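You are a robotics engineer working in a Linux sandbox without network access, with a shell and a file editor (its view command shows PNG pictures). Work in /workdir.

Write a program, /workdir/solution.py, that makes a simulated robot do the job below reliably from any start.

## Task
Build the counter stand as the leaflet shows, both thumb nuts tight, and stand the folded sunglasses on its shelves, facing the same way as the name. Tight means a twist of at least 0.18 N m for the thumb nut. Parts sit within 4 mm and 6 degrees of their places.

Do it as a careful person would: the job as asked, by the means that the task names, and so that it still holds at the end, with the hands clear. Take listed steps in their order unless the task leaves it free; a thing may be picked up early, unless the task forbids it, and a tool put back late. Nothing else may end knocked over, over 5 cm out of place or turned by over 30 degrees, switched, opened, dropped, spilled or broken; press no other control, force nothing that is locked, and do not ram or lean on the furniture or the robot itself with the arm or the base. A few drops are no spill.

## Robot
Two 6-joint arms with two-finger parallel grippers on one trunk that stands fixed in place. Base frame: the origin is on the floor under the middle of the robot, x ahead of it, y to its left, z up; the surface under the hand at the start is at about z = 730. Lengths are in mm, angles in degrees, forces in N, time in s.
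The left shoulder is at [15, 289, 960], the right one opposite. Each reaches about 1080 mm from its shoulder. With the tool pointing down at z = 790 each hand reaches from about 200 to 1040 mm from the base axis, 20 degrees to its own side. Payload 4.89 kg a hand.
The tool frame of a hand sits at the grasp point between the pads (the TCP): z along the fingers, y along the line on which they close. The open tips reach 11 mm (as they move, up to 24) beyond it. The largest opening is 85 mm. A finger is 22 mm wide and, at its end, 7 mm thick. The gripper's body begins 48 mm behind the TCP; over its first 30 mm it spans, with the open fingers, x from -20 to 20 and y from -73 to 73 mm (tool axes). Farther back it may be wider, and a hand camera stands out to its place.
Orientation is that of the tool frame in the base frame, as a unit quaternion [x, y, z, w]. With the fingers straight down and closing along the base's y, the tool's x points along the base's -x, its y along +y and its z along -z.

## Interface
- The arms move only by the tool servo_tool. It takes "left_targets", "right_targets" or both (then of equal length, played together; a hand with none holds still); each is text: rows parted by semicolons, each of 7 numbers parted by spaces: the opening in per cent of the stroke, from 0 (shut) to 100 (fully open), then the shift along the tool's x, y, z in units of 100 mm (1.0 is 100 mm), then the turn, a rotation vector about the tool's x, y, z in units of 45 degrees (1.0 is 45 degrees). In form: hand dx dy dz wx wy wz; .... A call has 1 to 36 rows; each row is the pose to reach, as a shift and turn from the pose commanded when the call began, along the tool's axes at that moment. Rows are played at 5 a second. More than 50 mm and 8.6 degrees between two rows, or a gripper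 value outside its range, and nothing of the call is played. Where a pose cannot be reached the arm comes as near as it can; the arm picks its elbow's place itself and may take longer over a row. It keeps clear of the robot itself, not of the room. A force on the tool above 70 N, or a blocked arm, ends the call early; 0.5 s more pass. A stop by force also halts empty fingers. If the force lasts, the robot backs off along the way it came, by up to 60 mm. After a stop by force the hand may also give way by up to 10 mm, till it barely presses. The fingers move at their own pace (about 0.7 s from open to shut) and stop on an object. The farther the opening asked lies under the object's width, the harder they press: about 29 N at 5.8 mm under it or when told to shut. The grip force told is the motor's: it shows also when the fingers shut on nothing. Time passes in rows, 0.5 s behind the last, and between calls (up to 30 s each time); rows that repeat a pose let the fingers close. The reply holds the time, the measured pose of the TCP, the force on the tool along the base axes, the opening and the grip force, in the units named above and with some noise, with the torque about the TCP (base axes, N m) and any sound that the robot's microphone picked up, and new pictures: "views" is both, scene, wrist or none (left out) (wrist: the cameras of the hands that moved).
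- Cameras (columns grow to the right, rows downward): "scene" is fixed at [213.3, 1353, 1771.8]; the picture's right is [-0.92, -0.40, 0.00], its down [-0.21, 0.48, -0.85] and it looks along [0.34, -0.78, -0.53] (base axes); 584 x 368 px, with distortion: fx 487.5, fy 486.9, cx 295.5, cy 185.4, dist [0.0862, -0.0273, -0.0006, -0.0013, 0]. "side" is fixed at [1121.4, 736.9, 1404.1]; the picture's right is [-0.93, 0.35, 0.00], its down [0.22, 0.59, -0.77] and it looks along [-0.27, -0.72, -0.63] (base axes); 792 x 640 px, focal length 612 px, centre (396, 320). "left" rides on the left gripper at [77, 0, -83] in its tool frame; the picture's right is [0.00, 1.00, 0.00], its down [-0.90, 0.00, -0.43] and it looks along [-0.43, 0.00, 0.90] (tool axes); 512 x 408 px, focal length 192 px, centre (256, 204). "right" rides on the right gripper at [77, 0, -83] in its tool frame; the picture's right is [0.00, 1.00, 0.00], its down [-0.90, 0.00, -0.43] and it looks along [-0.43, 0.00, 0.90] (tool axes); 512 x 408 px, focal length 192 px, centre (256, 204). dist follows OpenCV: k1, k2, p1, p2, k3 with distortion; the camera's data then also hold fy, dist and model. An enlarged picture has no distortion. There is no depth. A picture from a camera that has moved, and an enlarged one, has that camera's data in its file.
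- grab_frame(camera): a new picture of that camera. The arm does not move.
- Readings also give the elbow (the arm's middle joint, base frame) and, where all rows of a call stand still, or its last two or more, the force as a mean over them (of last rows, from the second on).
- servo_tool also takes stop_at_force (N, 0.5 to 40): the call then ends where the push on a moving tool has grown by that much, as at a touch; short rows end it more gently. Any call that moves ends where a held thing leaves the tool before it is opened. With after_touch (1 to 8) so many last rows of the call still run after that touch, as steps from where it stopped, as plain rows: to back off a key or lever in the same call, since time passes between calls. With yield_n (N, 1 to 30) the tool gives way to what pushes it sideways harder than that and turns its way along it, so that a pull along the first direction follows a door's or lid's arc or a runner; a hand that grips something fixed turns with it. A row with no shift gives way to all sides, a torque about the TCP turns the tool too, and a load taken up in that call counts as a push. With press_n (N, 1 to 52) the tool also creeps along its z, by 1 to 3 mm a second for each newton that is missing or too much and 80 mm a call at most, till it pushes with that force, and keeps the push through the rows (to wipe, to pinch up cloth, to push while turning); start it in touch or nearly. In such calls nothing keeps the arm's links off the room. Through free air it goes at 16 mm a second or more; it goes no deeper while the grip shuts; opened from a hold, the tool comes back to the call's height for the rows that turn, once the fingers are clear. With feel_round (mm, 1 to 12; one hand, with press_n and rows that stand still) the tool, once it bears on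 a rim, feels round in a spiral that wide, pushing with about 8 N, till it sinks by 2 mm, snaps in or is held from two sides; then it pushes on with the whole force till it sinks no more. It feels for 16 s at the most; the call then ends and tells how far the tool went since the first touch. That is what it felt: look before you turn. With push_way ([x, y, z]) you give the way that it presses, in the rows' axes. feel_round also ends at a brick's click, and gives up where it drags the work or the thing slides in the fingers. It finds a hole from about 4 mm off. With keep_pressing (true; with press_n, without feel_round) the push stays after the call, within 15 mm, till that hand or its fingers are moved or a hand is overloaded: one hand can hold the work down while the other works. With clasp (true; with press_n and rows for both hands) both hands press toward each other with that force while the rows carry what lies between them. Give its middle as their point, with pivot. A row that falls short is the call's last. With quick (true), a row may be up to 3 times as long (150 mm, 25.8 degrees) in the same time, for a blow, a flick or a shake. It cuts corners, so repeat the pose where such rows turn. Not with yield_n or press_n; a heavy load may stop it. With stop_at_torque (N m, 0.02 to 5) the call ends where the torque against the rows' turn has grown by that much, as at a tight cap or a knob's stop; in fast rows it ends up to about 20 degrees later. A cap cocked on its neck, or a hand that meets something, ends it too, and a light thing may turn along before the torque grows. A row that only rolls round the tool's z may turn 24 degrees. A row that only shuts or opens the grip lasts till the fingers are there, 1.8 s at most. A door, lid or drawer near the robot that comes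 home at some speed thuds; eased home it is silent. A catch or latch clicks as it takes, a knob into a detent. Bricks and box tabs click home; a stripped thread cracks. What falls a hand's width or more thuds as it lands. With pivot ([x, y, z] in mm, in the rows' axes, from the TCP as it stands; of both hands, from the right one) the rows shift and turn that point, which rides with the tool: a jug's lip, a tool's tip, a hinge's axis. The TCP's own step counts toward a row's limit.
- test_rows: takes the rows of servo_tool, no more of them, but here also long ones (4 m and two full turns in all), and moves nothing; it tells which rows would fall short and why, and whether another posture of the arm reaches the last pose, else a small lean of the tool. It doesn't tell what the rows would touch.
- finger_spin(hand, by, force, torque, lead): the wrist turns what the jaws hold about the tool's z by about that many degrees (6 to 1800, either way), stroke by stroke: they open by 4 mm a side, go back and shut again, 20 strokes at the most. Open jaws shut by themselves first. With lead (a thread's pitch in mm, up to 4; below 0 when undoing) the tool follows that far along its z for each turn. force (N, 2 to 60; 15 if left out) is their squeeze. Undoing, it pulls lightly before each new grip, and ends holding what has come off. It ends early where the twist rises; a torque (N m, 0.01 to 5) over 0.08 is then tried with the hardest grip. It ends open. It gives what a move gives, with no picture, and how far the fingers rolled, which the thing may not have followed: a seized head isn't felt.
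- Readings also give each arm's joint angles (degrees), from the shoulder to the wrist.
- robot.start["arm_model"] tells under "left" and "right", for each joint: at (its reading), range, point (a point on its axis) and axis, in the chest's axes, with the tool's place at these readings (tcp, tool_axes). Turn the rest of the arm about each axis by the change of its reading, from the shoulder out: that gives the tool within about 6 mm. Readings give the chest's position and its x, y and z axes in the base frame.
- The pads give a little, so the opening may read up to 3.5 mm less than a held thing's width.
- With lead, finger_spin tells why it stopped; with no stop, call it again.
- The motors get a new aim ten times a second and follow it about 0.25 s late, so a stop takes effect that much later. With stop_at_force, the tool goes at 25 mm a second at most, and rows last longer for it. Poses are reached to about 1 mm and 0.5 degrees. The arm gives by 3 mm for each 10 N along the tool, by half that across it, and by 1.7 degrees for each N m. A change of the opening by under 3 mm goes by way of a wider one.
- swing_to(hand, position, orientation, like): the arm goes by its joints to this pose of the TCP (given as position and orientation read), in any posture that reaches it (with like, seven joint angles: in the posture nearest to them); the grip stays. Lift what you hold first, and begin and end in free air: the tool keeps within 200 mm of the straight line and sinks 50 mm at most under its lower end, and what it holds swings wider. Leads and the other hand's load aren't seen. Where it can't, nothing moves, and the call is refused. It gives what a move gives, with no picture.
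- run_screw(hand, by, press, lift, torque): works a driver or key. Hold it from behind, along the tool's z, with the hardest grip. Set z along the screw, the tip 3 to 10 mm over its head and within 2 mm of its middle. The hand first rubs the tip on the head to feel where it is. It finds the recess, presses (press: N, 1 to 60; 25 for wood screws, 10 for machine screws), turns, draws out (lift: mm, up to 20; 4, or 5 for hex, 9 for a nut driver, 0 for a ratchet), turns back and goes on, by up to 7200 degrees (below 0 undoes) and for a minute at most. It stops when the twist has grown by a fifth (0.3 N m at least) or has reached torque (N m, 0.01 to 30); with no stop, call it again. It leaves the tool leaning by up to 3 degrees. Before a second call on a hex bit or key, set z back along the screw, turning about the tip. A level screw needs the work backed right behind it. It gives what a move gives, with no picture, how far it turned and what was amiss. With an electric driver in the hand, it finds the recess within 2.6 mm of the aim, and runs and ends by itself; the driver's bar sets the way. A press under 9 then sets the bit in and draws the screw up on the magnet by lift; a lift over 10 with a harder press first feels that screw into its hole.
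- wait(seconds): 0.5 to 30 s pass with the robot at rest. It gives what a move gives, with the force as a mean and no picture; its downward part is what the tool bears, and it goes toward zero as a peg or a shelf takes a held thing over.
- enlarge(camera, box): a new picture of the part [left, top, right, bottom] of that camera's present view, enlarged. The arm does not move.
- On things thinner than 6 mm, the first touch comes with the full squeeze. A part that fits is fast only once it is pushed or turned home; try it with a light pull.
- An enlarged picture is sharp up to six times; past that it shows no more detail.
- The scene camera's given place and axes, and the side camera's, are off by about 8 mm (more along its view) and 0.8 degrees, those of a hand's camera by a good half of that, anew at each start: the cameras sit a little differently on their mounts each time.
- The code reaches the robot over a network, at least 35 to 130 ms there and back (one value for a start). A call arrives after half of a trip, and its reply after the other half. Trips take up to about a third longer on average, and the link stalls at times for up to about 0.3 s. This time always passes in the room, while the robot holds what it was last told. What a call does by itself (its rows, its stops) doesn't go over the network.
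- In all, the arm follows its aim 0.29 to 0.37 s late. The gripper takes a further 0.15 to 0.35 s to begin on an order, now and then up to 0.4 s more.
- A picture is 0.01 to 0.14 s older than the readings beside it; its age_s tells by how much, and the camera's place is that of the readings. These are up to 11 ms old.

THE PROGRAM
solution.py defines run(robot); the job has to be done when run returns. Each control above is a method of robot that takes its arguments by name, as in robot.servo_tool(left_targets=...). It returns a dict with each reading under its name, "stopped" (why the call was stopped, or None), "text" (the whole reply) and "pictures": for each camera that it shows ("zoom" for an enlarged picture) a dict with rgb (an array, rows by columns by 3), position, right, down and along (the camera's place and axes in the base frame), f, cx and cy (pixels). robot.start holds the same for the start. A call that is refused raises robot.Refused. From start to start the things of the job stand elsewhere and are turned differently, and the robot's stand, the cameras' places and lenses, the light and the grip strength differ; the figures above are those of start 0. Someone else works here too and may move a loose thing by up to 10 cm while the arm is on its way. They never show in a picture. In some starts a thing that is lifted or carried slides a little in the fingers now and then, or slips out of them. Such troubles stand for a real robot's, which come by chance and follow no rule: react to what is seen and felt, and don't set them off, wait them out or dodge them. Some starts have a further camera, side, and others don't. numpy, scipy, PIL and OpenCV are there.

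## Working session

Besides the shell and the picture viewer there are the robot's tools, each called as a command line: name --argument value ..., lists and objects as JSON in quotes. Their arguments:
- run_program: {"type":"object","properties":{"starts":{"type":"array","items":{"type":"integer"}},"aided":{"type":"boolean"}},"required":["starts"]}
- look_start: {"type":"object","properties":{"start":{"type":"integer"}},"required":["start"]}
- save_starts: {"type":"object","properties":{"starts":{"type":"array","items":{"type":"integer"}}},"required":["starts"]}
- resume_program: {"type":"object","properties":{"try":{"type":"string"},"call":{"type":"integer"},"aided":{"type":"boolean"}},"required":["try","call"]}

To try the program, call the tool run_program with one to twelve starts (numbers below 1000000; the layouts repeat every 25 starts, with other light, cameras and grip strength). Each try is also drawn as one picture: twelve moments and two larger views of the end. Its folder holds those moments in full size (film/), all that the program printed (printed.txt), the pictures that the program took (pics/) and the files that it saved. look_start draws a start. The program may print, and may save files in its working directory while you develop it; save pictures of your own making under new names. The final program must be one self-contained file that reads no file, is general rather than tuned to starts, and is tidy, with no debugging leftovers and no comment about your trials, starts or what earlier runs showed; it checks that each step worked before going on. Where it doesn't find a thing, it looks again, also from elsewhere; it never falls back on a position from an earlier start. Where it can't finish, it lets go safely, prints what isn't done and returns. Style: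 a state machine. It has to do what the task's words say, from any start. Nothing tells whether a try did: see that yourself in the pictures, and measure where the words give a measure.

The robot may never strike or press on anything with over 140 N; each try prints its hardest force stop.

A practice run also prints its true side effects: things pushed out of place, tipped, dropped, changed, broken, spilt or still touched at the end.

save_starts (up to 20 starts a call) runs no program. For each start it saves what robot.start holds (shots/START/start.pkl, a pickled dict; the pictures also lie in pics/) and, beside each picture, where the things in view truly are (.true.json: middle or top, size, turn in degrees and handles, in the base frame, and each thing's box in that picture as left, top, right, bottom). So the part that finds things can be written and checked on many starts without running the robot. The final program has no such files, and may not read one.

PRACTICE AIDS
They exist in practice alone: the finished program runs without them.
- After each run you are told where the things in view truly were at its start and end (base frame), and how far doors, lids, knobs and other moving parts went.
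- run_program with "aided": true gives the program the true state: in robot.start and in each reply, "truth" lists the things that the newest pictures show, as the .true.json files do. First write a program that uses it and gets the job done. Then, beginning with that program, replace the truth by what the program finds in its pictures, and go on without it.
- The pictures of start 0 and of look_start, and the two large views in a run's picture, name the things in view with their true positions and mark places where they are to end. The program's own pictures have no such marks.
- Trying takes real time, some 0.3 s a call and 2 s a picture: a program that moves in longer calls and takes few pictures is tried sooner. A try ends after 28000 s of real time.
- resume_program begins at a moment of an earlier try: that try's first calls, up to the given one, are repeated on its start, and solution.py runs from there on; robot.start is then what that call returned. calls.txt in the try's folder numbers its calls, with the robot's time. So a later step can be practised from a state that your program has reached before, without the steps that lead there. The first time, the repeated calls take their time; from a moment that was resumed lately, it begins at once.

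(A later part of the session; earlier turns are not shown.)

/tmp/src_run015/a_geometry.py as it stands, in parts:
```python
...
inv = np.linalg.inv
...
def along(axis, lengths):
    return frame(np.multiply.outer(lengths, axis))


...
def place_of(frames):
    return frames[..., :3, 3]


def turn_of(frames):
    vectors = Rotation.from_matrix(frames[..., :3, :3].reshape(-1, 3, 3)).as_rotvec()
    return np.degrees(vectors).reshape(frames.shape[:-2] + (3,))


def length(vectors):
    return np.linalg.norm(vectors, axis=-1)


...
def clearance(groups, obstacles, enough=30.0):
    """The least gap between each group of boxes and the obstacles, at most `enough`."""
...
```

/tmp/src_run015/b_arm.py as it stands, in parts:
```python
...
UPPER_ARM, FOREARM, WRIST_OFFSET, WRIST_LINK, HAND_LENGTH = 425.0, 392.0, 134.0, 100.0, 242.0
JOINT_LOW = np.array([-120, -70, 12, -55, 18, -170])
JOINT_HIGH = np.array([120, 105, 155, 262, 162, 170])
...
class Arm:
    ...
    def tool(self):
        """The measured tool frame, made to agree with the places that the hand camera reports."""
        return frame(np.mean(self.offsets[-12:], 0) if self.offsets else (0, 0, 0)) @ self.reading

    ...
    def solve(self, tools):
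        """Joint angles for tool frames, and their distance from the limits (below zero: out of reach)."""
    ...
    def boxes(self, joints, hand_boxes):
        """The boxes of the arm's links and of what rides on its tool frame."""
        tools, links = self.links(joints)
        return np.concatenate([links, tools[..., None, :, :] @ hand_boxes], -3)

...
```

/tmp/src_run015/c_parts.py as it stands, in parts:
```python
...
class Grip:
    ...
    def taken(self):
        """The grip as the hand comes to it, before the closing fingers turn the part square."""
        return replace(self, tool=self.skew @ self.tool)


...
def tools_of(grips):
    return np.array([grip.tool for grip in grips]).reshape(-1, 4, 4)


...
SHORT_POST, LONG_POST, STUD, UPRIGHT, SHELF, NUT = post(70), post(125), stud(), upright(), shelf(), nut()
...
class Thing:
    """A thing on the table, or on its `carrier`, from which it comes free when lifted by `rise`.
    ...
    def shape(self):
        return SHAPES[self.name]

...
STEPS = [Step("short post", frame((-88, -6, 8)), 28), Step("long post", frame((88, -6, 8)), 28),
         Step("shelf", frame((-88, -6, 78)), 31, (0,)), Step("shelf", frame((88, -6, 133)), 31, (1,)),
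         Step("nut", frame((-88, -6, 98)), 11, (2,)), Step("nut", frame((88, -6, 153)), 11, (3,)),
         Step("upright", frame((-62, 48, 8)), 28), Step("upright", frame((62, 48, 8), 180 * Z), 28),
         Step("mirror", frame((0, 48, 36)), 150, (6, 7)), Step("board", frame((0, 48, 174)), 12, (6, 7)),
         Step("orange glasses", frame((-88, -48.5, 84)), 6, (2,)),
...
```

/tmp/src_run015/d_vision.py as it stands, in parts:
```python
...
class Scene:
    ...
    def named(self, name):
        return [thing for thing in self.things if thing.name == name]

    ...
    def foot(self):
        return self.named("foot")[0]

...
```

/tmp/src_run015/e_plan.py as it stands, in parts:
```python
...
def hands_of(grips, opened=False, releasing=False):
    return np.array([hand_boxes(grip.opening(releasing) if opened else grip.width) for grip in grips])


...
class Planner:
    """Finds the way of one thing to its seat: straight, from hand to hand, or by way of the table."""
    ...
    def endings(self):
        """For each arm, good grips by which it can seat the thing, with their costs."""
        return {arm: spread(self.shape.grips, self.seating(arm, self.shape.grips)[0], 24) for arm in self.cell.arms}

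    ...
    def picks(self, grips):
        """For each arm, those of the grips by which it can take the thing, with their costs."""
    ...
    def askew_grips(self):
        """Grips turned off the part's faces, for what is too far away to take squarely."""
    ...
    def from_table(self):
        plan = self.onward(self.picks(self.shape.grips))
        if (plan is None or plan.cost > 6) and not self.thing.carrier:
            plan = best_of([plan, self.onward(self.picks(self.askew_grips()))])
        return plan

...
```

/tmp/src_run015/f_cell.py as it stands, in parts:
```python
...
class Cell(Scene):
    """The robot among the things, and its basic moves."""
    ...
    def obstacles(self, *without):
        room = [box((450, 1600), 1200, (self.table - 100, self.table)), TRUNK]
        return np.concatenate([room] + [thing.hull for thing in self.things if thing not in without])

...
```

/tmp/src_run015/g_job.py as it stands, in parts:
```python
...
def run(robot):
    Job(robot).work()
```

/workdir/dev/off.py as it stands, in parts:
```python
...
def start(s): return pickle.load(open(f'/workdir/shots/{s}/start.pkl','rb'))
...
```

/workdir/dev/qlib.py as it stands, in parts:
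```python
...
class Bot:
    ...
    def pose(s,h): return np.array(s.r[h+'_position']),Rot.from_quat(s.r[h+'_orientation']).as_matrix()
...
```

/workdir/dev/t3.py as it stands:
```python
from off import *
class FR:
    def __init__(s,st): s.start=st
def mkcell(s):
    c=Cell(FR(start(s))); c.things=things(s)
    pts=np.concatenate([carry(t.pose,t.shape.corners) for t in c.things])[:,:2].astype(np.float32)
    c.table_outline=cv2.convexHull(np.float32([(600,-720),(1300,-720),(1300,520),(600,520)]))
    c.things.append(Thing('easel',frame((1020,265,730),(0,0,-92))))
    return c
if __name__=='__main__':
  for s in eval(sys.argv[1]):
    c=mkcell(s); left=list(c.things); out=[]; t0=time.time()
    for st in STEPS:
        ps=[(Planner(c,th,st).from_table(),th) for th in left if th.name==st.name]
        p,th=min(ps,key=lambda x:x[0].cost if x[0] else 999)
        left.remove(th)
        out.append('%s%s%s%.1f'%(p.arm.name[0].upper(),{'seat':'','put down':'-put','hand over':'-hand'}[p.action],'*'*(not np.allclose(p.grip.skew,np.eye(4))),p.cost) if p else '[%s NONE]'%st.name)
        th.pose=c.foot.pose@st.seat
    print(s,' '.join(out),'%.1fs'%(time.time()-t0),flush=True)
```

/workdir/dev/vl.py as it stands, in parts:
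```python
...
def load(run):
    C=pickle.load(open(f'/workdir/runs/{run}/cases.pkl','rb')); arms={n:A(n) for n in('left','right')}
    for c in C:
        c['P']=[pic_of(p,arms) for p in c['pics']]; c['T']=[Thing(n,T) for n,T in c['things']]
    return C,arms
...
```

```bash
cd /workdir; grep -v '^\.$' runs/015_start8/printed.txt | awk '/^ *[0-9]+ APPROACH shelf/{p=1} /^ 902/{exit} p' | cut -c1-175; grep -c . runs/015_start11/calls.txt; grep -n "press" runs/015_start11/calls.txt | head -2 | cut -c1-600
```

```text
 244 APPROACH shelf
     #48 measure shelf q0.92 a0.88 s1.03 shift [ 1.5 -0.9  0. ] [ 0.   0.  -0.1] | true [0.3 0.3 0. ] yaw 0 tilt 0
 249 TAKE shelf
     #49 measure shelf q0.91 a0.82 s0.55 shift [ 0.1 -0.8  0. ] [ 0.   0.  -0.1] | true [0.3 1.  0. ] yaw 0 tilt 0
     clasp w 23.8 34.9 F [ 0.2 -0.2  2.7]
     plan shelf right seat 0.3 spot (0, 0, 14) w 24 skew 0 lean 15 cpu 0
 262 MOUNT shelf
       > the held thing left the tool; the commanded pose at [407.9 -84.1  64.2] 180 F [-0.4 -0.1  0.8] tz -0.01 w 0.1 28.5 {}
mount: the shelf slipped out of the hand
 265 RECOVER shelf
 270 SEARCH shelf
     #50 measure foot q0.95 a0.62 s0.43 shift [-0.4  0.2  0. ] [ 0.  0. -0.] | true [ 0.9 -0.5 -0.2] yaw -0 tilt 0
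     #51 measure block q0.00 a0.00 s0.00 shift [0. 0. 0.] [ 0.  0. -0.] 
     #52 measure shelf q0.06 a-0.67 s2.23 shift [-0.3 -0.3  0. ] [0.  0.  0.3] | true [-76.4   6.6   0. ] yaw 2 tilt 0
     #53 find shelf q0.84 a0.77 s2.20 at [ 680.3 -399.2  730. ] up [0. 0. 1.] | true [ 0.8 -0.1  0. ] yaw -0 tilt 0
     #54 measure shelf q0.88 a0.80 s4.33 shift [ 0.4 -0.5  0. ] [ 0.   0.  -0.1] | true [0.4 0.4 0. ] yaw -0 tilt 0
     #55 find shelf q0.88 a0.80 s4.33 at [ 680.7 -399.7  730. ] up [0. 0. 1.] | true [0.4 0.4 0. ] yaw -0 tilt 0
     plan shelf right seat 0.4 spot (0, 0, 14) w 24 skew 0 lean 15 cpu 0
 331 APPROACH shelf
     #56 measure shelf q0.94 a0.88 s1.05 shift [-0.1 -0.8  0. ] [ 0.   0.  -0.1] | true [0.5 1.2 0. ] yaw -0 tilt 0
 365 TAKE shelf
     #57 measure shelf q0.91 a0.81 s0.54 shift [-0.1 -0.4  0. ] [0. 0. 0.] | true [0.6 1.6 0. ] yaw -0 tilt 0
     clasp w 23.8 34.5 F [ 0.1  0.1 -0.1]
take: the shelf slipped out of the hand
 378 RECOVER shelf
 383 SEARCH shelf
     #58 measure foot q0.98 a0.58 s0.22 shift [-0.1  0.5  0. ] [ 0.   0.  -0.1] | true [ 0.6 -0.7 -0.2] yaw 0 tilt 0
     #59 measure block q0.00 a0.00 s0.00 shift [0. 0. 0.] [ 0.  0. -0.] 
     #60 measure shelf q0.90 a0.74 s2.22 shift [-2.   2.8  0. ] [ 0.  0. -0.] | true [ 0.5 -0.6  0. ] yaw -0 tilt 0
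     #61 find shelf q0.87 a0.81 s2.23 at [ 679.  -397.7  731.9] up [-0.  -0.2 -1. ] | true [-1.3 -0.2 14.3] yaw 180 tilt 0
     #62 measure shelf q0.71 a0.75 s4.37 shift [ 0.8 -0.5  0. ] [-0. -0. -0.] | true [-2.1  0.4 14.3] yaw 180 tilt 0
     #63 find shelf q0.89 a0.80 s4.37 at [ 679.  -397.8  730. ] up [0. 0. 1.] | true [ 0.1 -0.4  0. ] yaw -0 tilt 0
     plan shelf right seat 0.4 spot (0, 0, 14) w 24 skew 0 lean 15 cpu 0
 445 APPROACH shelf
     #64 measure shelf q0.94 a0.86 s1.03 shift [ 0.  -1.4  0. ] [ 0.  0. -0.] | true [0.1 1.  0. ] yaw -0 tilt 0
 478 TAKE shelf
     #65 measure shelf q0.89 a0.82 s0.55 shift [-0.2  0.1  0. ] [ 0.   0.  -0.1] | true [0.3 0.9 0. ] yaw -0 tilt 0
     clasp w 24.0 34.4 F [-0.1 -0.8  0.8]
     plan shelf right seat 0.3 spot (0, 0, 14) w 24 skew 0 lean 15 cpu 0
 489 MOUNT shelf
     #66 measure shelf q0.87 a0.46 s0.97 shift [-0.6 -0.   0.4] [-0.   0.3  0.2] | true [1.2 0.9 0.6] yaw 0 tilt 0
     #67 measure shelf q0.88 a0.46 s0.97 shift [-0.6 -0.1  0.4] [-0.   0.3  0.2] | true [1.2 0.9 0.6] yaw 0 tilt 0
     #68 measure short post q0.88 a0.78 s0.79 shift [ 0.6  0.2 -0.1] [-0.   0.5 -0.2] | true [0.3 0.7 0.4] yaw 0 tilt 0
       > the force on the tool changed by as much as was  at [ 0.   0.7 -0.7] 0 F [-0.8  0.4  1.6] tz 0.0 w 24.0 34.7 {'stop_at_force': 6}
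 509 RELEASE shelf
     #69 measure shelf q0.88 a0.64 s1.95 shift [ 1.4 -2.3 -0.8] [ 2.6 -0.1  0. ] | true [0.6 1.1 0.5] yaw -0 tilt 3
     plan shelf right seat 0.4 spot (0, 0, 14) w 24 skew 0 lean 0 cpu 0
 519 APPROACH shelf
     #70 measure shelf q0.94 a0.82 s1.09 shift [ 1.3 -1.6  0. ] [ 0.   0.  -0.2] | true [0.9 1.2 0. ] yaw 0 tilt 0
 524 TAKE shelf
     #71 measure shelf q0.96 a0.68 s1.09 shift [ 0.3 -0.1  0. ] [ 0.   0.  -0.2] | true [0.6 1.3 0. ] yaw 0 tilt 0
     clasp w 24.1 35.3 F [-0.3  0.  -0.4]
     plan shelf right seat 0.1 spot (0, 0, 14) w 24 skew 0 lean 0 cpu 0
 536 MOUNT shelf
     #72 measure shelf q0.93 a0.63 s1.69 shift [0.3 0.4 0.3] [-0.2  0.5 -0.2] | true [0.4 0.3 0.5] yaw -0 tilt 0
     #73 measure shelf q0.93 a0.63 s1.69 shift [0.3 0.4 0.3] [-0.2  0.5 -0.2] | true [0.4 0.3 0.5] yaw -0 tilt 0
     #74 measure long post q0.88 a0.75 s0.31 shift [-0.1 -0.2 -0. ] [-0.1  0.2 -0.2] | true [ 0.5 -0.1 -0.2] yaw 0 tilt 0
 557 RELEASE shelf
     #75 measure shelf q0.87 a0.60 s2.01 shift [ 0.3 -3.2 -0.2] [ 2.2  0.1 -0. ] | true [ 0.5  0.  -0.2] yaw -0 tilt 3
     plan nut right seat 0.8 spot (0, 0, 15) w 27.3 skew 0 lean 10 cpu 1
 566 APPROACH nut
     #76 measure nut q0.90 a0.88 s1.15 shift [ 1.  -1.1  0. ] [0.  0.  0.1] | true [0.8 1.2 0. ] yaw -164 tilt 0
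 574 TAKE nut
     #77 measure nut q0.99 a0.89 s1.04 shift [ 0.5 -0.1  0. ] [ 0.   0.  -0.8] | true [0.3 1.3 0. ] yaw -164 tilt 0
     clasp w 25.7 34.6 F [ 0.1 -0.8 -0.1]
     plan nut right seat 0.6 spot (0, 0, 15) w 27.3 skew 0 lean 10 cpu 0
 585 MOUNT nut
       > the held thing left the tool; the commanded pose at [ 266.8 -135.   107.6] 23 F [-0.7  0.6  0. ] tz 0.0 w 0.1 21.3 {}
mount: the nut slipped out of the hand
 588 RECOVER nut
 594 SEARCH nut
     #78 measure foot q0.82 a0.80 s0.47 shift [-0.3 -1.   0. ] [ 0.   0.  -0.1] | true [ 0.7  0.7 -0.2] yaw 0 tilt 0
     #79 measure block q0.00 a0.00 s0.00 shift [0. 0. 0.] [ 0.  0. -0.] 
     #80 measure nut q0.00 a-0.70 s2.33 shift [0. 0. 0.] [ 0.  0. -0.] | true [ 64.8 -75.8   5. ] yaw 35 tilt 90
     #81 find nut q0.74 a0.68 s1.91 at [ 788.4 -346.3  743. ] up [1. 0. 0.] | true [ 2.8  3.3 -0. ] yaw 92 tilt 90
     #82 measure nut q0.66 a0.67 s3.78 shift [-0.  -0.6  0. ] [0.  0.  1.8] | true [ 2.8  3.9 -0. ] yaw 90 tilt 90
     #83 find nut q0.76 a0.76 s3.91 at [ 797.8 -328.5  743. ] up [1. 0. 0.] | true [ 0.8 -0.3 -0. ] yaw -90 tilt 90
     plan nut left seat 1.0 spot (0, 0, 15) w 27.3 skew 0 lean 20 cpu 2
 659 APPROACH nut
     #84 measure nut q0.97 a0.79 s1.07 shift [2.  0.5 0. ] [0.  0.  0.4] | true [ 0.7 -1.2  0. ] yaw 148 tilt 0
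 695 TAKE nut
     #85 measure nut q0.98 a0.80 s0.98 shift [0.2 0.2 0. ] [0.  0.  0.3] | true [ 0.5 -1.4  0. ] yaw 148 tilt 0
     clasp w 26.0 34.6 F [ 0.3 -0.1 -0.1]
take: the nut slipped out of the hand
 707 RECOVER nut
 713 SEARCH nut
     #86 measure foot q0.91 a0.74 s0.87 shift [-0.4  0.6  0. ] [ 0.  0. -0.] | true [ 0.8 -0.9 -0.2] yaw -0 tilt 0
     #87 measure block q0.96 a0.73 s1.00 shift [1.  0.4 0. ] [0.  0.  0.1] 
     #88 measure nut q0.97 a0.81 s2.36 shift [-1.8 -1.9  0. ] [ 0.  0. -3.] | true [ 1.5 -0.4  0. ] yaw 153 tilt 0
     #89 find nut q0.96 a0.84 s2.35 at [738.5 -92.7 730. ] up [0. 0. 1.] | true [ 1.5 -0.3  0. ] yaw -100 tilt 0
     #90 measure nut q0.82 a0.76 s4.61 shift [ 0.9 -0.   0. ] [0. 0. 0.] | true [ 0.7 -0.2  0. ] yaw -100 tilt 0
     #91 find nut q0.83 a0.74 s4.62 at [739.3 -92.8 730. ] up [0. 0. 1.] | true [ 0.7 -0.2  0. ] yaw -9 tilt 0
     plan nut left seat 0.9 spot (0, 0, 15) w 27.3 skew 0 lean 20 cpu 2
 778 APPROACH nut
     #92 measure nut q0.98 a0.81 s1.07 shift [0.2 0.2 0. ] [0.  0.  0.1] | true [ 0.4 -0.5  0. ] yaw -100 tilt 0
 812 TAKE nut
     #93 measure nut q1.00 a0.82 s1.00 shift [0.3 0.3 0. ] [0.  0.  0.2] | true [ 0.1 -0.7  0. ] yaw -100 tilt 0
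     clasp w 25.9 34.9 F [ 0.  -1.3 -0.3]
     plan nut left seat 0.7 spot (0, 0, 15) w 27.3 skew 0 lean 20 cpu 0
 823 MOUNT nut
     #94 measure nut q0.88 a0.35 s1.30 shift [-2.   0.   2.2] [-0.1 -1.4  0. ] | true [-2.3 -2.2  0.9] yaw 150 tilt 1
     #95 measure nut q0.91 a0.35 s1.30 shift [-2.1  0.   2.3] [-0.1 -1.6  0. ] | true [-2.4 -2.3  1. ] yaw 150 tilt 1
     #96 measure shelf q0.72 a0.79 s0.72 shift [-0.2 -1.3 -0.7] [ 2.1  0.7 -0. ] | true [-0.3 -0.5  0.2] yaw -0 tilt 3
     #97 measure stud q0.94 a0.28 s1.95 shift [ 0.7 -0.8 -0. ] [ 0.  0. -0.] 
       > the force on the tool changed by as much as was  at [ 0.6 -2.   9.1] -0 F [ 0.8 -0.4  2.3] tz 0.0 w 25.9 34.2 {'stop_at_force': 6}
       > - at [ 1.  -1.7  8.9] -0 F [0.3 0.2 7.7] tz -0.01 w 25.9 35.0 {'press_n': 8}
mount: the nut does not go down to its place
 862 RECOVER nut
     plan nut left seat 0.7 spot (0, 0, 15) w 27.3 skew 0 lean 20 cpu 1
 869 MOUNT nut
     #98 measure nut q0.84 a0.56 s1.26 shift [ 0.3 -0.  -0.4] [-0.1 -0.   0. ] | true [-0.7 -2.3  0.9] yaw 151 tilt 1
     #99 measure nut q0.83 a0.56 s1.26 shift [ 0.4 -0.  -0.5] [-0.1  0.   0. ] | true [-0.7 -2.2  0.8] yaw 151 tilt 1
     #100 measure shelf q0.74 a0.45 s0.88 shift [-0.4 -1.7  0. ] [ 0.6 -1.1  0.2] | true [ 0.2 -0.5 -1.1] yaw -0 tilt 3
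     #101 measure stud q0.91 a0.24 s1.98 shift [ 0.2  0.1 -0. ] [ 0.  0. -0.] 
       > the force on the tool changed by as much as was  at [ 0.1 -1.6  9.5] 0 F [1.1 0.5 2.5] tz -0.01 w 25.9 34.8 {'stop_at_force': 6}
       > - at [ 0.4 -0.3  9.1] -1 F [ 0.  -0.1  7.7] tz 0.01 w 25.9 34.5 {'press_n': 8}
mount: the nut does not go down to its place
313
```

```bash
cd /workdir; f(){ echo "== $1"; grep -v '^\.$' runs/015_start$1/printed.txt | grep -B$3 -A$4 -m1 "$2" | cut -c1-165; }; f 1 "board does not" 8 8; f 24 "upright does not" 7 9; f 5 "did not arrive" 3 5; f 9 "did not arrive" 3 4;  f 5 "glasses slipped" 4 0; f 17 "GIVE_UP" 0 0; head -c 600 runs/015_start9/calls.txt
```

```text
== 1
1060 MOUNT board
     #103 measure board q0.87 a0.88 s1.53 shift [ 0.3 -0.1 -1. ] [-0.1 -0.4  0. ] | true [ 0.6  0.1 -0.9] yaw -0 tilt 0
     #104 measure board q0.87 a0.88 s1.53 shift [ 0.3 -0.1 -1. ] [-0.1 -0.4  0. ] | true [ 0.6  0.1 -0.9] yaw -0 tilt 0
     #105 measure upright q0.97 a0.52 s0.43 shift [ 0.5 -0.6  0.1] [ 0.8 -0.5  0.2] | true [-1.3 -0.5  0.3] yaw -0 tilt 0
     #106 measure upright q0.96 a0.44 s0.34 shift [-0.   0.2  0.2] [-1.2  0.1 -0.3] | true [-1.9  0.2  0.2] yaw 0 tilt 0
       > the force on the tool changed by as much as was  at [ 0.1 -4.2 13.4] -0 F [1.6 0.2 0.4] tz -0.04 w 28.1 28.6 {'stop_at_force': 6}
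       > it sank and bears again, or is held from two sid at [ 2.3 -4.9  7.4] -0 F [0.1 0.  0.5] tz 0.02 w 28.1 28.9 {'press_n': 8}
       > - at [-1.  -2.4  7.1] -1 F [ 0.4 -1.   6.4] tz 0.03 w 28.1 28.6 {'press_n': 8}
mount: the board does not go down to its place
1101 RECOVER board
     plan board right seat 0.1 spot (0, 0, 19) w 28 skew 0 lean 0 cpu 0
1105 MOUNT board
     #107 measure board q0.83 a0.85 s1.51 shift [ 0.8 -0.3 -0.6] [-0.6 -4.5  0.1] | true [ 0.4  0.3 -1.1] yaw -0 tilt 5
     #108 measure board q0.83 a0.85 s1.51 shift [ 0.8 -0.3 -0.6] [-0.6 -4.5  0.1] | true [ 0.4  0.3 -1.1] yaw -0 tilt 5
     #109 measure upright q0.97 a0.67 s0.17 shift [ 0.1 -0.1  0. ] [ 0.6  0.2 -0.2] | true [-0.6  0.2  0.4] yaw -0 tilt 0
     #110 measure upright q0.97 a0.58 s0.44 shift [-0.7  0.4  0. ] [-0.9  0.2 -0.4] | true [-0.7 -0.4  0.4] yaw 0 tilt 0
       > the force on the tool changed by as much as was  at [ 0.5 -0.8  1.3] -0 F [-0.2 -0.7  0.8] tz 0.0 w 28.1 28.4 {'stop_at_force': 6}
== 24
     plan upright left seat 0.0 spot (0, 0, 162) w 18 skew 0 lean 15 cpu 0
 738 MOUNT upright
     #77 measure upright q0.76 a0.44 s1.44 shift [ 0.1  0.2 -0.8] [ 0.7  0.  -0.1] | true [-0.5 -0.6  0.1] yaw -1 tilt 0
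     #78 measure upright q0.78 a0.44 s1.44 shift [-0.   0.2 -0.7] [ 0.7  0.1 -0.1] | true [-0.5 -0.6  0.3] yaw -1 tilt 0
     #79 measure foot q0.84 a0.65 s0.55 shift [ 0.8  0.2 -0.5] [ 0. -0. -0.] | true [ 0.2 -0.1  0. ] yaw 1 tilt 0
       > the force on the tool changed by as much as was  at [ 1.7  0.  26.6] -0 F [-0.9 -1.   0.6] tz 0.01 w 18.0 39.4 {'stop_at_force': 6}
       > - at [ 2.4 -0.6 26.5] -1 F [-0.4  1.1  8.5] tz 0.01 w 18.0 40.0 {'press_n': 8}
mount: the upright does not go down to its place
 775 RECOVER upright
     plan upright left seat 0.0 spot (0, 0, 162) w 18 skew 0 lean 15 cpu 0
 779 MOUNT upright
     #80 measure upright q0.86 a0.46 s1.44 shift [-0.9  0.   0.3] [-0.3  2.  -0.9] | true [-0.3 -0.6  1.1] yaw -1 tilt 2
     #81 measure upright q0.86 a0.46 s1.44 shift [-0.9  0.   0.4] [-0.3  2.  -0.8] | true [-0.3 -0.6  1.2] yaw -1 tilt 2
     #82 measure foot q0.88 a0.78 s0.41 shift [-0.4  0.1 -0.5] [-0. -0. -0.] | true [ 0.4 -1.3 -0. ] yaw 0 tilt 0
       > the force on the tool changed by as much as was  at [-0.9 -0.5 -1.7] 0 F [ 0.5 -0.5  0.1] tz 0.0 w 18.0 39.8 {'stop_at_force': 6}
 797 RELEASE upright
     #83 measure upright q0.77 a0.53 s1.30 shift [-1.1  0.2 -1. ] [-0.   0.4  1. ] | true [-0.1 -1.2  0.4] yaw -2 tilt 0
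== 5
     #78 measure nut q0.92 a0.75 s1.90 shift [ 0.2 -2.8  0.4] [ 0.4 -0.1 -0.2] | true [ 0.  -0.3 -0.3] yaw -177 tilt 1
     plan upright left seat 0.4 spot (0, 0, 162) w 18 skew 0 lean 30 cpu 9
1060 APPROACH upright
approach: the right arm did not arrive
1075 RECOVER upright
     plan upright left seat 0.4 spot (0, 0, 162) w 18 skew 0 lean 30 cpu 8
1075 APPROACH upright
     #79 measure upright q0.95 a0.38 s0.72 shift [ 0.3  1.7 -1. ] [-0.9 -0.  -0.2] | true [-1.2  0.   1.3] yaw -1 tilt 0
1087 TAKE upright
== 9
     #45 measure long post q0.96 a0.86 s1.36 shift [-0.2 -0.4 -0.1] [ 0.1  0.  -0.9] | true [-0.5  0.6  0.3] yaw -180 tilt 0
     plan shelf right seat 0.1 spot (0, 0, 14) w 24 skew 0 lean 0 cpu 1
 265 APPROACH shelf
approach: the left arm did not arrive
 272 RECOVER shelf
     plan shelf right seat 0.1 spot (0, 0, 14) w 24 skew 0 lean 0 cpu 2
 272 APPROACH shelf
     #46 measure shelf q0.93 a0.71 s1.05 shift [1.7 0.1 0. ] [0.  0.  0.3] | true [-0.9  0.8  0. ] yaw 0 tilt 0
== 5
1402 TAKE orange glasses
     #113 measure orange glasses q0.92 a0.59 s0.64 shift [-0.6  0.9  0. ] [ 0.  0. -0.] | true [-0.3 -1.7  0.5] yaw -0 tilt 0
     clasp w 17.5 9.5 F [1.  0.9 0.2]
       > the held thing left the tool; the commanded pose  F [ 0.3 -0.3  0.1] tz 0.01 w 15.5 0.0 {}
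take: the orange glasses slipped out of the hand
== 17
 349 GIVE_UP nut
1 0.1 s enlarge
2 0.6 s enlarge
3 3.5 s servo_tool
4 4.6 s wait
5 4.7 s enlarge
6 6.8 s servo_tool
7 8.0 s wait
8 8.1 s enlarge
9 10.6 s servo_tool
10 11.8 s wait
11 11.9 s enlarge
12 13.9 s servo_tool
13 15.0 s wait
14 15.1 s enlarge
15 19.4 s servo_tool
16 21.4 s servo_tool
17 22.6 s wait
18 22.7 s enlarge
19 24.8 s servo_tool
20 25.9 s wait
21 26.0 s enlarge
22 28.6 s servo_tool
23 29.7 s wait
24 29.8 s enlarge
25 31.9 s servo_tool
26 33.0 s wait
27 33.1 s enlarge
28 37.0 s servo_tool
29 71.8 s servo_tool
30 72.9 s wait
31 73.0 s enlarge
32 76.5 s servo_tool
33 77.7 s wait
34 77.8 s enlarge
```

```bash
cd /workdir/dev; cat > t6.py <<'E'
"""planner on a logged state"""
from t3 import *
def cell_of(run,i=-1):
    C,_=pickle.load(open(f'/workdir/runs/{run}/cases.pkl','rb')); k=C[i]
    c=Cell(FR(start(int(run.split('start')[1])%25))); c.table_outline=k['outline']; c.things=[Thing(n,p) for n,p,w in k['things']]
    b=c.named('block')[0]
    for t in c.things:
        if t.name in('upright','mirror','short post','long post') and length(place_of(inv(b.pose)@t.pose)[:2])<110: t.carrier,t.rise=b,26
    return c
def desc(g): return 'spot %s lean %.0f'%(g.spot,np.degrees(np.arctan2(-g.tool[0,2] if abs(g.tool[1,1])>.5 else -g.tool[1,2],-g.tool[2,2])))
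def diag(c,th,st):
    P=Planner(c,th,st); pk=P.picks(th.shape.grips)
    for a in c.arms:
        g,k=pk.get(a,([],[])); e,ek=P.endings[a]
        print(' ',a.name,'picks',len(g),[(desc(x),round(y,1)) for x,y in list(zip(g,k))[:4]]); print('      ends',len(e),[(desc(x),round(y,1)) for x,y in list(zip(e,ek))[:4]])
    p=P.from_table(); print('  plan',p and (p.action,p.cost))
if __name__=='__main__':
    c=cell_of('015_start24'); diag(c,c.named('mirror')[0],STEPS[8])
    c=cell_of('015_start17'); diag(c,c.named('nut')[0],STEPS[4])
    for s,k in((14,2),(14,3),(18,8)):
        c=mkcell(s); left=list(c.things)
        for st in STEPS[:k]:
            th=[t for t in left if t.name==st.name][0]; left.remove(th); th.pose=c.foot.pose@st.seat
        for th in left:
            if th.name==STEPS[k].name: print(s,k,th.name,th.pose[:3,3],turn_of(th.pose)[2],'foot',c.foot.pose[:3,3],turn_of(c.foot.pose)[2]); diag(c,th,STEPS[k])
E
python t6.py; python -c "
import pickle;s=pickle.load(open('/workdir/shots/0/start.pkl','rb'));m=s['arm_model']['left'];print(m['range'],m['at'])"
```

```text
import 2.8
  left picks 0 []
      ends 24 [('spot (0, 0, 116) lean -30', np.float64(0.2)), ('spot (0, 0, 116) lean 30', np.float64(0.2)), ('spot (0, 0, 116) lean -30', np.float64(0.2)), ('spot (0, 0, 116) lean 30', np.float64(0.2))]
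  right picks 0 []
      ends 24 [('spot (32, 0, 124) lean -45', np.float64(1.1)), ('spot (-32, 0, 124) lean 45', np.float64(1.1)), ('spot (-32, 0, 124) lean 45', np.float64(1.1)), ('spot (32, 0, 124) lean -45', np.float64(1.1))]
  plan None
  left picks 0 []
      ends 0 []
  right picks 314 [('spot (0, 0, 15) lean -0', np.float64(0.0)), ('spot (0, 0, 15) lean -0', np.float64(0.0)), ('spot (0, 0, 15) lean -0', np.float64(0.0)), ('spot (0, 0, 15) lean -0', np.float64(0.0))]
      ends 0 []
  plan None
14 2 shelf [ 798.08 -384.14  730.  ] -107.0 foot [836. -34. 730.] 80.00000000000001
  left picks 0 []
      ends 24 [('spot (0, 0, 14) lean 15', np.float64(0.1)), ('spot (0, 0, 14) lean 15', np.float64(0.7)), ('spot (0, -21, 8) lean 45', np.float64(0.9)), ('spot (0, 0, 14) lean 45', np.float64(0.6))]
  right picks 100 [('spot (0, 0, 14) lean -0', np.float64(0.0)), ('spot (-36, -36, 8) lean -0', np.float64(0.0)), ('spot (-36, -36, 8) lean -0', np.float64(0.0)), ('spot (0, -21, 8) lean -0', np.float64(0.0))]
      ends 24 [('spot (0, 0, 14) lean -0', np.float64(0.1)), ('spot (0, 0, 14) lean -0', np.float64(0.3)), ('spot (0, -21, 8) lean -0', np.float64(0.5)), ('spot (0, -21, 8) lean -0', np.float64(0.5))]
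  plan ('seat', np.float64(0.3213351875819416))
14 2 shelf [1039.19  -45.5   730.  ] -59.99999999999999 foot [836. -34. 730.] 80.00000000000001
  left picks 0 []
      ends 24 [('spot (0, 0, 14) lean 15', np.float64(0.1)), ('spot (0, 0, 14) lean 15', np.float64(0.7)), ('spot (0, -21, 8) lean 45', np.float64(0.9)), ('spot (0, 0, 14) lean 45', np.float64(0.6))]
  right picks 0 []
      ends 24 [('spot (0, 0, 14) lean -0', np.float64(0.1)), ('spot (0, 0, 14) lean -0', np.float64(0.3)), ('spot (0, -21, 8) lean -0', np.float64(0.5)), ('spot (0, -21, 8) lean -0', np.float64(0.5))]
  plan None
14 3 shelf [1039.19  -45.5   730.  ] -59.99999999999999 foot [836. -34. 730.] 80.00000000000001
  left picks 0 []
      ends 24 [('spot (0, 0, 14) lean 15', np.float64(0.1)), ('spot (0, -21, 8) lean 30', np.float64(0.7)), ('spot (0, -21, 8) lean 30', np.float64(0.7)), ('spot (0, 0, 14) lean 45', np.float64(0.6))]
  right picks 0 []
      ends 24 [('spot (0, 0, 14) lean 15', np.float64(0.2)), ('spot (0, 0, 14) lean 15', np.float64(0.2)), ('spot (0, -21, 8) lean -30', np.float64(0.7)), ('spot (0, -21, 8) lean -30', np.float64(0.7))]
  plan None
18 8 mirror [961. 237. 736.] -98.00000000000001 foot [ 865. -101.  730.] -94.0
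  left picks 0 []
      ends 0 []
  right picks 0 []
      ends 24 [('spot (-32, 0, 124) lean 45', np.float64(1.1)), ('spot (32, 0, 124) lean -45', np.float64(1.1)), ('spot (32, 0, 124) lean -45', np.float64(1.1)), ('spot (-32, 0, 124) lean 45', np.float64(1.1))]
  plan None
[[-170.0, 170.0], [-95.0, 112.0], [0.0, 0.0], [2.0, 164.0], [-66.0, 273.0], [-170.0, 170.0], [-175.0, 175.0]] [18.96, 12.6, 0.0, 96.21, 108.82, 89.99, 18.98]
```

```bash
cd /workdir/dev; cat > t7.py <<'E'
from t6 import *
def spare(arm,tools):
    z=tools[...,:3,2]; wrist=place_of(tools)-HAND_LENGTH*z-arm.base; radius=length(wrist[...,:2])
    heading=np.arctan2(wrist[...,1],wrist[...,0])+arm.side*np.arcsin(WRIST_OFFSET/radius); ahead=np.stack([np.cos(heading),np.sin(heading),0*heading],-1)
    pitch=np.arctan2(-z[...,2],(z*ahead).sum(-1)); rest=wrist-WRIST_LINK*(np.sin(pitch)[...,None]*ahead+np.cos(pitch)[...,None]*Z)
    return 817-np.hypot((rest*ahead).sum(-1),rest[...,2])
def rep(c,th,pose,grips,rise,n=4,opened=True):
    ob=c.obstacles(th)
    for a in c.arms:
        T=pose@tools_of([g.taken() for g in grips]); sp=np.minimum(spare(a,T),spare(a,along(Z,rise)@T)); J,m=a.solve(T)
        mm=np.minimum(J-JOINT_LOW,JOINT_HIGH-J); mm[:,2]=99; mm=mm.min(1)
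        room=np.minimum(*[clearance(a.boxes(J,hands_of(grips,o))[:,:6],ob,10) for o in(0,1)]); room=np.minimum(room,clearance(T[:,None]@hands_of(grips,opened),ob,10))
        for name,ok in(('free',(room>1.2)&(mm>0)),('any',room>-99)):
            I=[i for i in np.argsort(-sp) if ok[i]][:n if name=='free' else 2]
            for i in I: print('  ',a.name,name,desc(grips[i]),'w',grips[i].width,'skew',turn_of(grips[i].skew).round(),'spare %.0f room %.0f'%(sp[i],room[i]),J[i].round())
def state(s,k):
    c=mkcell(s); left=list(c.things)
    for st in STEPS[:k]:
        th=[t for t in left if t.name==st.name][0]; left.remove(th); th.pose=c.foot.pose@st.seat
    return c,[t for t in left if t.name==STEPS[k].name]
if __name__=='__main__':
    c,T=state(14,3); th=T[0]; print('14'); P=Planner(c,th,STEPS[3]); rep(c,th,th.pose,th.shape.grips+P.askew_grips(),15,3)
    for s in(18,24):
        c,T=state(s,8); th=T[0]; print(s,'pick'); rep(c,th,th.pose,th.shape.grips,26,2); print(s,'seat'); rep(c,th,c.foot.pose@STEPS[8].seat,th.shape.grips,166,2)
    c,T=state(17,4); print(17); rep(c,T[0],c.foot.pose@STEPS[4].seat,[replace(g,tool=t@g.tool) for t in NUT.turns for g in NUT.grips],27,8)
E
python t7.py
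```

```text
import 1.6
14
   left free spot (-60, -36, 8) lean -15 w 36 skew [ 0.  0. 32.] spare -23 room 5 [ 17.  89.   0. 104.  87. 169.]
   left free spot (-60, -36, 8) lean -15 w 36 skew [ 0.  0. 32.] spare -23 room 2 [ 17.  90.   0. 104.  87. 169.]
   left free spot (-60, -36, 8) lean -15 w 36 skew [ 0.  0. 22.] spare -24 room 7 [ 16.  89.   0. 103.  84. 159.]
   left any spot (-60, -36, 8) lean -60 w 36 skew [ 0.  0. 32.] spare 74 room -49 [ 15.  80.  49. 189.  78. 173.]
   left any spot (-60, -36, 8) lean -60 w 36 skew [ 0.  0. 32.] spare 74 room -49 [ 15.  80.  49. 189.  78.  -7.]
   right free spot (0, 0, 14) lean -30 w 24 skew [0. 0. 0.] spare -4 room 8 [ 11.  92.   0. 121.  81. 164.]
   right free spot (0, 0, 14) lean -30 w 24 skew [0. 0. 0.] spare -4 room 8 [ 11.  92.   0. 121.  81. -16.]
   right free spot (0, 0, 14) lean -30 w 24 skew [0. 0. 0.] spare -7 room 5 [ 11.  93.   0. 121.  81. -16.]
   right any spot (0, 0, 14) lean -45 w 24 skew [0. 0. 0.] spare 30 room -12 [ 10.  82.  31. 157.  76. 166.]
   right any spot (0, 0, 14) lean -45 w 24 skew [0. 0. 0.] spare 30 room -12 [ 10.  82.  31. 157.  76. -14.]
18 pick
   left free spot (44, 0, 70) lean -15 w 4 skew [0. 0. 0.] spare -1 room 10 [  2.  79.   9.  86.  75. -97.]
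   left free spot (44, 0, 70) lean -15 w 4 skew [0. 0. 0.] spare -1 room 10 [ 2. 79.  9. 86. 75. 83.]
   left any spot (44, 0, 70) lean -15 w 4 skew [0. 0. 0.] spare -1 room 10 [  2.  79.   9.  86.  75. -97.]
   left any spot (44, 0, 70) lean -15 w 4 skew [0. 0. 0.] spare -1 room 10 [ 2. 79.  9. 86. 75. 83.]
   right free spot (32, 0, 124) lean 50 w 4 skew [0. 0. 0.] spare -55 room 10 [ 18.  89.   0. 117.  47. 128.]
   right free spot (32, 0, 124) lean 50 w 4 skew [0. 0. 0.] spare -55 room 10 [ 18.  89.   0. 117.  47. -52.]
   right any spot (44, 0, 116) lean 60 w 4 skew [0. 0. 0.] spare -42 room -30 [ 16.  93.   0. 128.  38. -48.]
   right any spot (44, 0, 116) lean 60 w 4 skew [0. 0. 0.] spare -42 room -30 [ 16.  93.   0. 128.  38. 132.]
18 seat
   left free spot (32, 0, 124) lean -45 w 4 skew [0. 0. 0.] spare -56 room 8 [ 15.  84.   0.  95.  46. -74.]
   left free spot (32, 0, 124) lean -45 w 4 skew [0. 0. 0.] spare -56 room 7 [ 15.  84.   0.  95.  46. 106.]
   left any spot (-44, 0, 70) lean -75 w 4 skew [0. 0. 0.] spare 16 room -14 [  6.  84.  24. 117.  15. -81.]
   left any spot (-44, 0, 70) lean -75 w 4 skew [0. 0. 0.] spare 16 room -14 [  6.  84.  24. 117.  15.  99.]
   right free spot (-44, 0, 116) lean 45 w 4 skew [0. 0. 0.] spare 22 room 2 [  3.  62.  44. 113.  45. -80.]
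   right free spot (-32, 0, 124) lean 45 w 4 skew [0. 0. 0.] spare 22 room 8 [  2.  61.  45. 112.  45. -81.]
   right any spot (44, 0, 70) lean 75 w 4 skew [0. 0. 0.] spare 81 room -10 [ -8.  67.  55. 108.  15.  77.]
   right any spot (44, 0, 70) lean 75 w 4 skew [0. 0. 0.] spare 81 room -10 [  -8.   67.   55.  108.   15. -103.]
24 pick
   left free spot (-44, 0, 70) lean 15 w 4 skew [0. 0. 0.] spare 23 room 10 [  2.  69.  29. 101. 105. -99.]
   left free spot (-44, 0, 70) lean 15 w 4 skew [0. 0. 0.] spare 23 room 10 [  2.  69.  29. 101. 105.  81.]
   left any spot (-44, 0, 70) lean 15 w 4 skew [0. 0. 0.] spare 23 room 10 [  2.  69.  29. 101. 105. -99.]
   left any spot (-44, 0, 70) lean 15 w 4 skew [0. 0. 0.] spare 23 room 10 [  2.  69.  29. 101. 105.  81.]
   right free spot (32, 0, 124) lean 50 w 4 skew [0. 0. 0.] spare -52 room 5 [ 21.  89.   0. 122.  50. 134.]
   right free spot (32, 0, 124) lean 50 w 4 skew [0. 0. 0.] spare -52 room 5 [ 21.  89.   0. 122.  50. -46.]
   right any spot (44, 0, 116) lean 60 w 4 skew [0. 0. 0.] spare -39 room -43 [ 19.  93.   0. 134.  42. 139.]
   right any spot (44, 0, 116) lean 60 w 4 skew [0. 0. 0.] spare -39 room -43 [ 19.  93.   0. 134.  42. -41.]
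24 seat
   left free spot (32, 0, 124) lean -45 w 4 skew [0. 0. 0.] spare 53 room 8 [ 11.  57.  54. 130.  48. -64.]
   left free spot (32, 0, 124) lean -45 w 4 skew [0. 0. 0.] spare 53 room 7 [ 11.  57.  54. 130.  48. 116.]
   left any spot (-44, 0, 116) lean -75 w 4 skew [0. 0. 0.] spare 135 room 0 [  1.  63.  68. 161.  17. 121.]
   left any spot (-44, 0, 116) lean -75 w 4 skew [0. 0. 0.] spare 135 room 0 [  1.  63.  68. 161.  17. -59.]
   right free spot (-44, 0, 116) lean 45 w 4 skew [0. 0. 0.] spare 21 room 2 [  9.  61.  44. 107.  45. -88.]
   right free spot (-32, 0, 124) lean 45 w 4 skew [0. 0. 0.] spare 19 room 8 [  8.  60.  45. 105.  45. -90.]
   right any spot (44, 0, 70) lean 60 w 4 skew [0. 0. 0.] spare 53 room -19 [  1.  64.  50. 101.  31.  75.]
   right any spot (44, 0, 70) lean 60 w 4 skew [0. 0. 0.] spare 53 room -19 [   1.   64.   50.  101.   31. -105.]
17
   left free spot (0, 0, 15) lean 28 w 27.3 skew [0. 0. 0.] spare -64 room 7 [ 19.  88.   0. 123.  68. -29.]
   left free spot (0, 0, 15) lean 28 w 27.3 skew [0. 0. 0.] spare -64 room 7 [ 19.  88.   0. 123.  68. 151.]
   left free spot (0, 0, 15) lean 28 w 27.3 skew [0. 0. 0.] spare -64 room 7 [ 19.  88.   0. 123.  68. -29.]
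   left free spot (0, 0, 15) lean 28 w 27.3 skew [0. 0. 0.] spare -64 room 7 [ 19.  88.   0. 123.  68. 151.]
   left free spot (0, 0, 15) lean 40 w 27.3 skew [0. 0. 0.] spare -72 room 6 [  27.   89.    0.  126.  105. -161.]
   left free spot (0, 0, 15) lean 40 w 27.3 skew [0. 0. 0.] spare -72 room 6 [  27.   89.    0.  126.  105. -161.]
   left free spot (0, 0, 15) lean 27 w 27.3 skew [0. 0. 0.] spare -84 room 2 [ 23.  86.   0. 116.  87.  -5.]
   left free spot (0, 0, 15) lean 27 w 27.3 skew [0. 0. 0.] spare -84 room 2 [ 23.  86.   0. 116.  87.  -5.]
   left any spot (0, 0, 15) lean 57 w 27.3 skew [0. 0. 0.] spare -20 room -62 [ 22.  95.   0. 155.  85. 177.]
   left any spot (0, 0, 15) lean 57 w 27.3 skew [0. 0. 0.] spare -20 room -62 [ 22.  95.   0. 155.  85.  -3.]
   right free spot (0, 0, 15) lean 47 w 27.3 skew [0. 0. 0.] spare 90 room 3 [  4.  66.  54. 169.  76. -12.]
   right free spot (0, 0, 15) lean 47 w 27.3 skew [0. 0. 0.] spare 90 room 3 [  4.  66.  54. 169.  76. -12.]
   right free spot (0, 0, 15) lean 47 w 27.3 skew [0. 0. 0.] spare 90 room 3 [  4.  66.  54. 169.  76. 168.]
   right free spot (0, 0, 15) lean 47 w 27.3 skew [0. 0. 0.] spare 90 room 3 [  4.  66.  54. 169.  76. 168.]
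   right free spot (0, 0, 15) lean 47 w 27.3 skew [0. 0. 0.] spare 72 room 7 [ -2.  71.  48. 167.  48. -32.]
   right free spot (0, 0, 15) lean 47 w 27.3 skew [0. 0. 0.] spare 72 room 7 [ -2.  71.  48. 167.  48. 148.]
   right free spot (0, 0, 15) lean 47 w 27.3 skew [0. 0. 0.] spare 72 room 7 [ -2.  71.  48. 167.  48. -32.]
   right free spot (0, 0, 15) lean 47 w 27.3 skew [0. 0. 0.] spare 72 room 7 [ -2.  71.  48. 167.  48. 148.]
   right any spot (0, 0, 15) lean 57 w 27.3 skew [0. 0. 0.] spare 100 room -8 [  4.  68.  57. 184.  74. -10.]
   right any spot (0, 0, 15) lean 57 w 27.3 skew [0. 0. 0.] spare 100 room -8 [  4.  68.  57. 184.  74. 170.]
```

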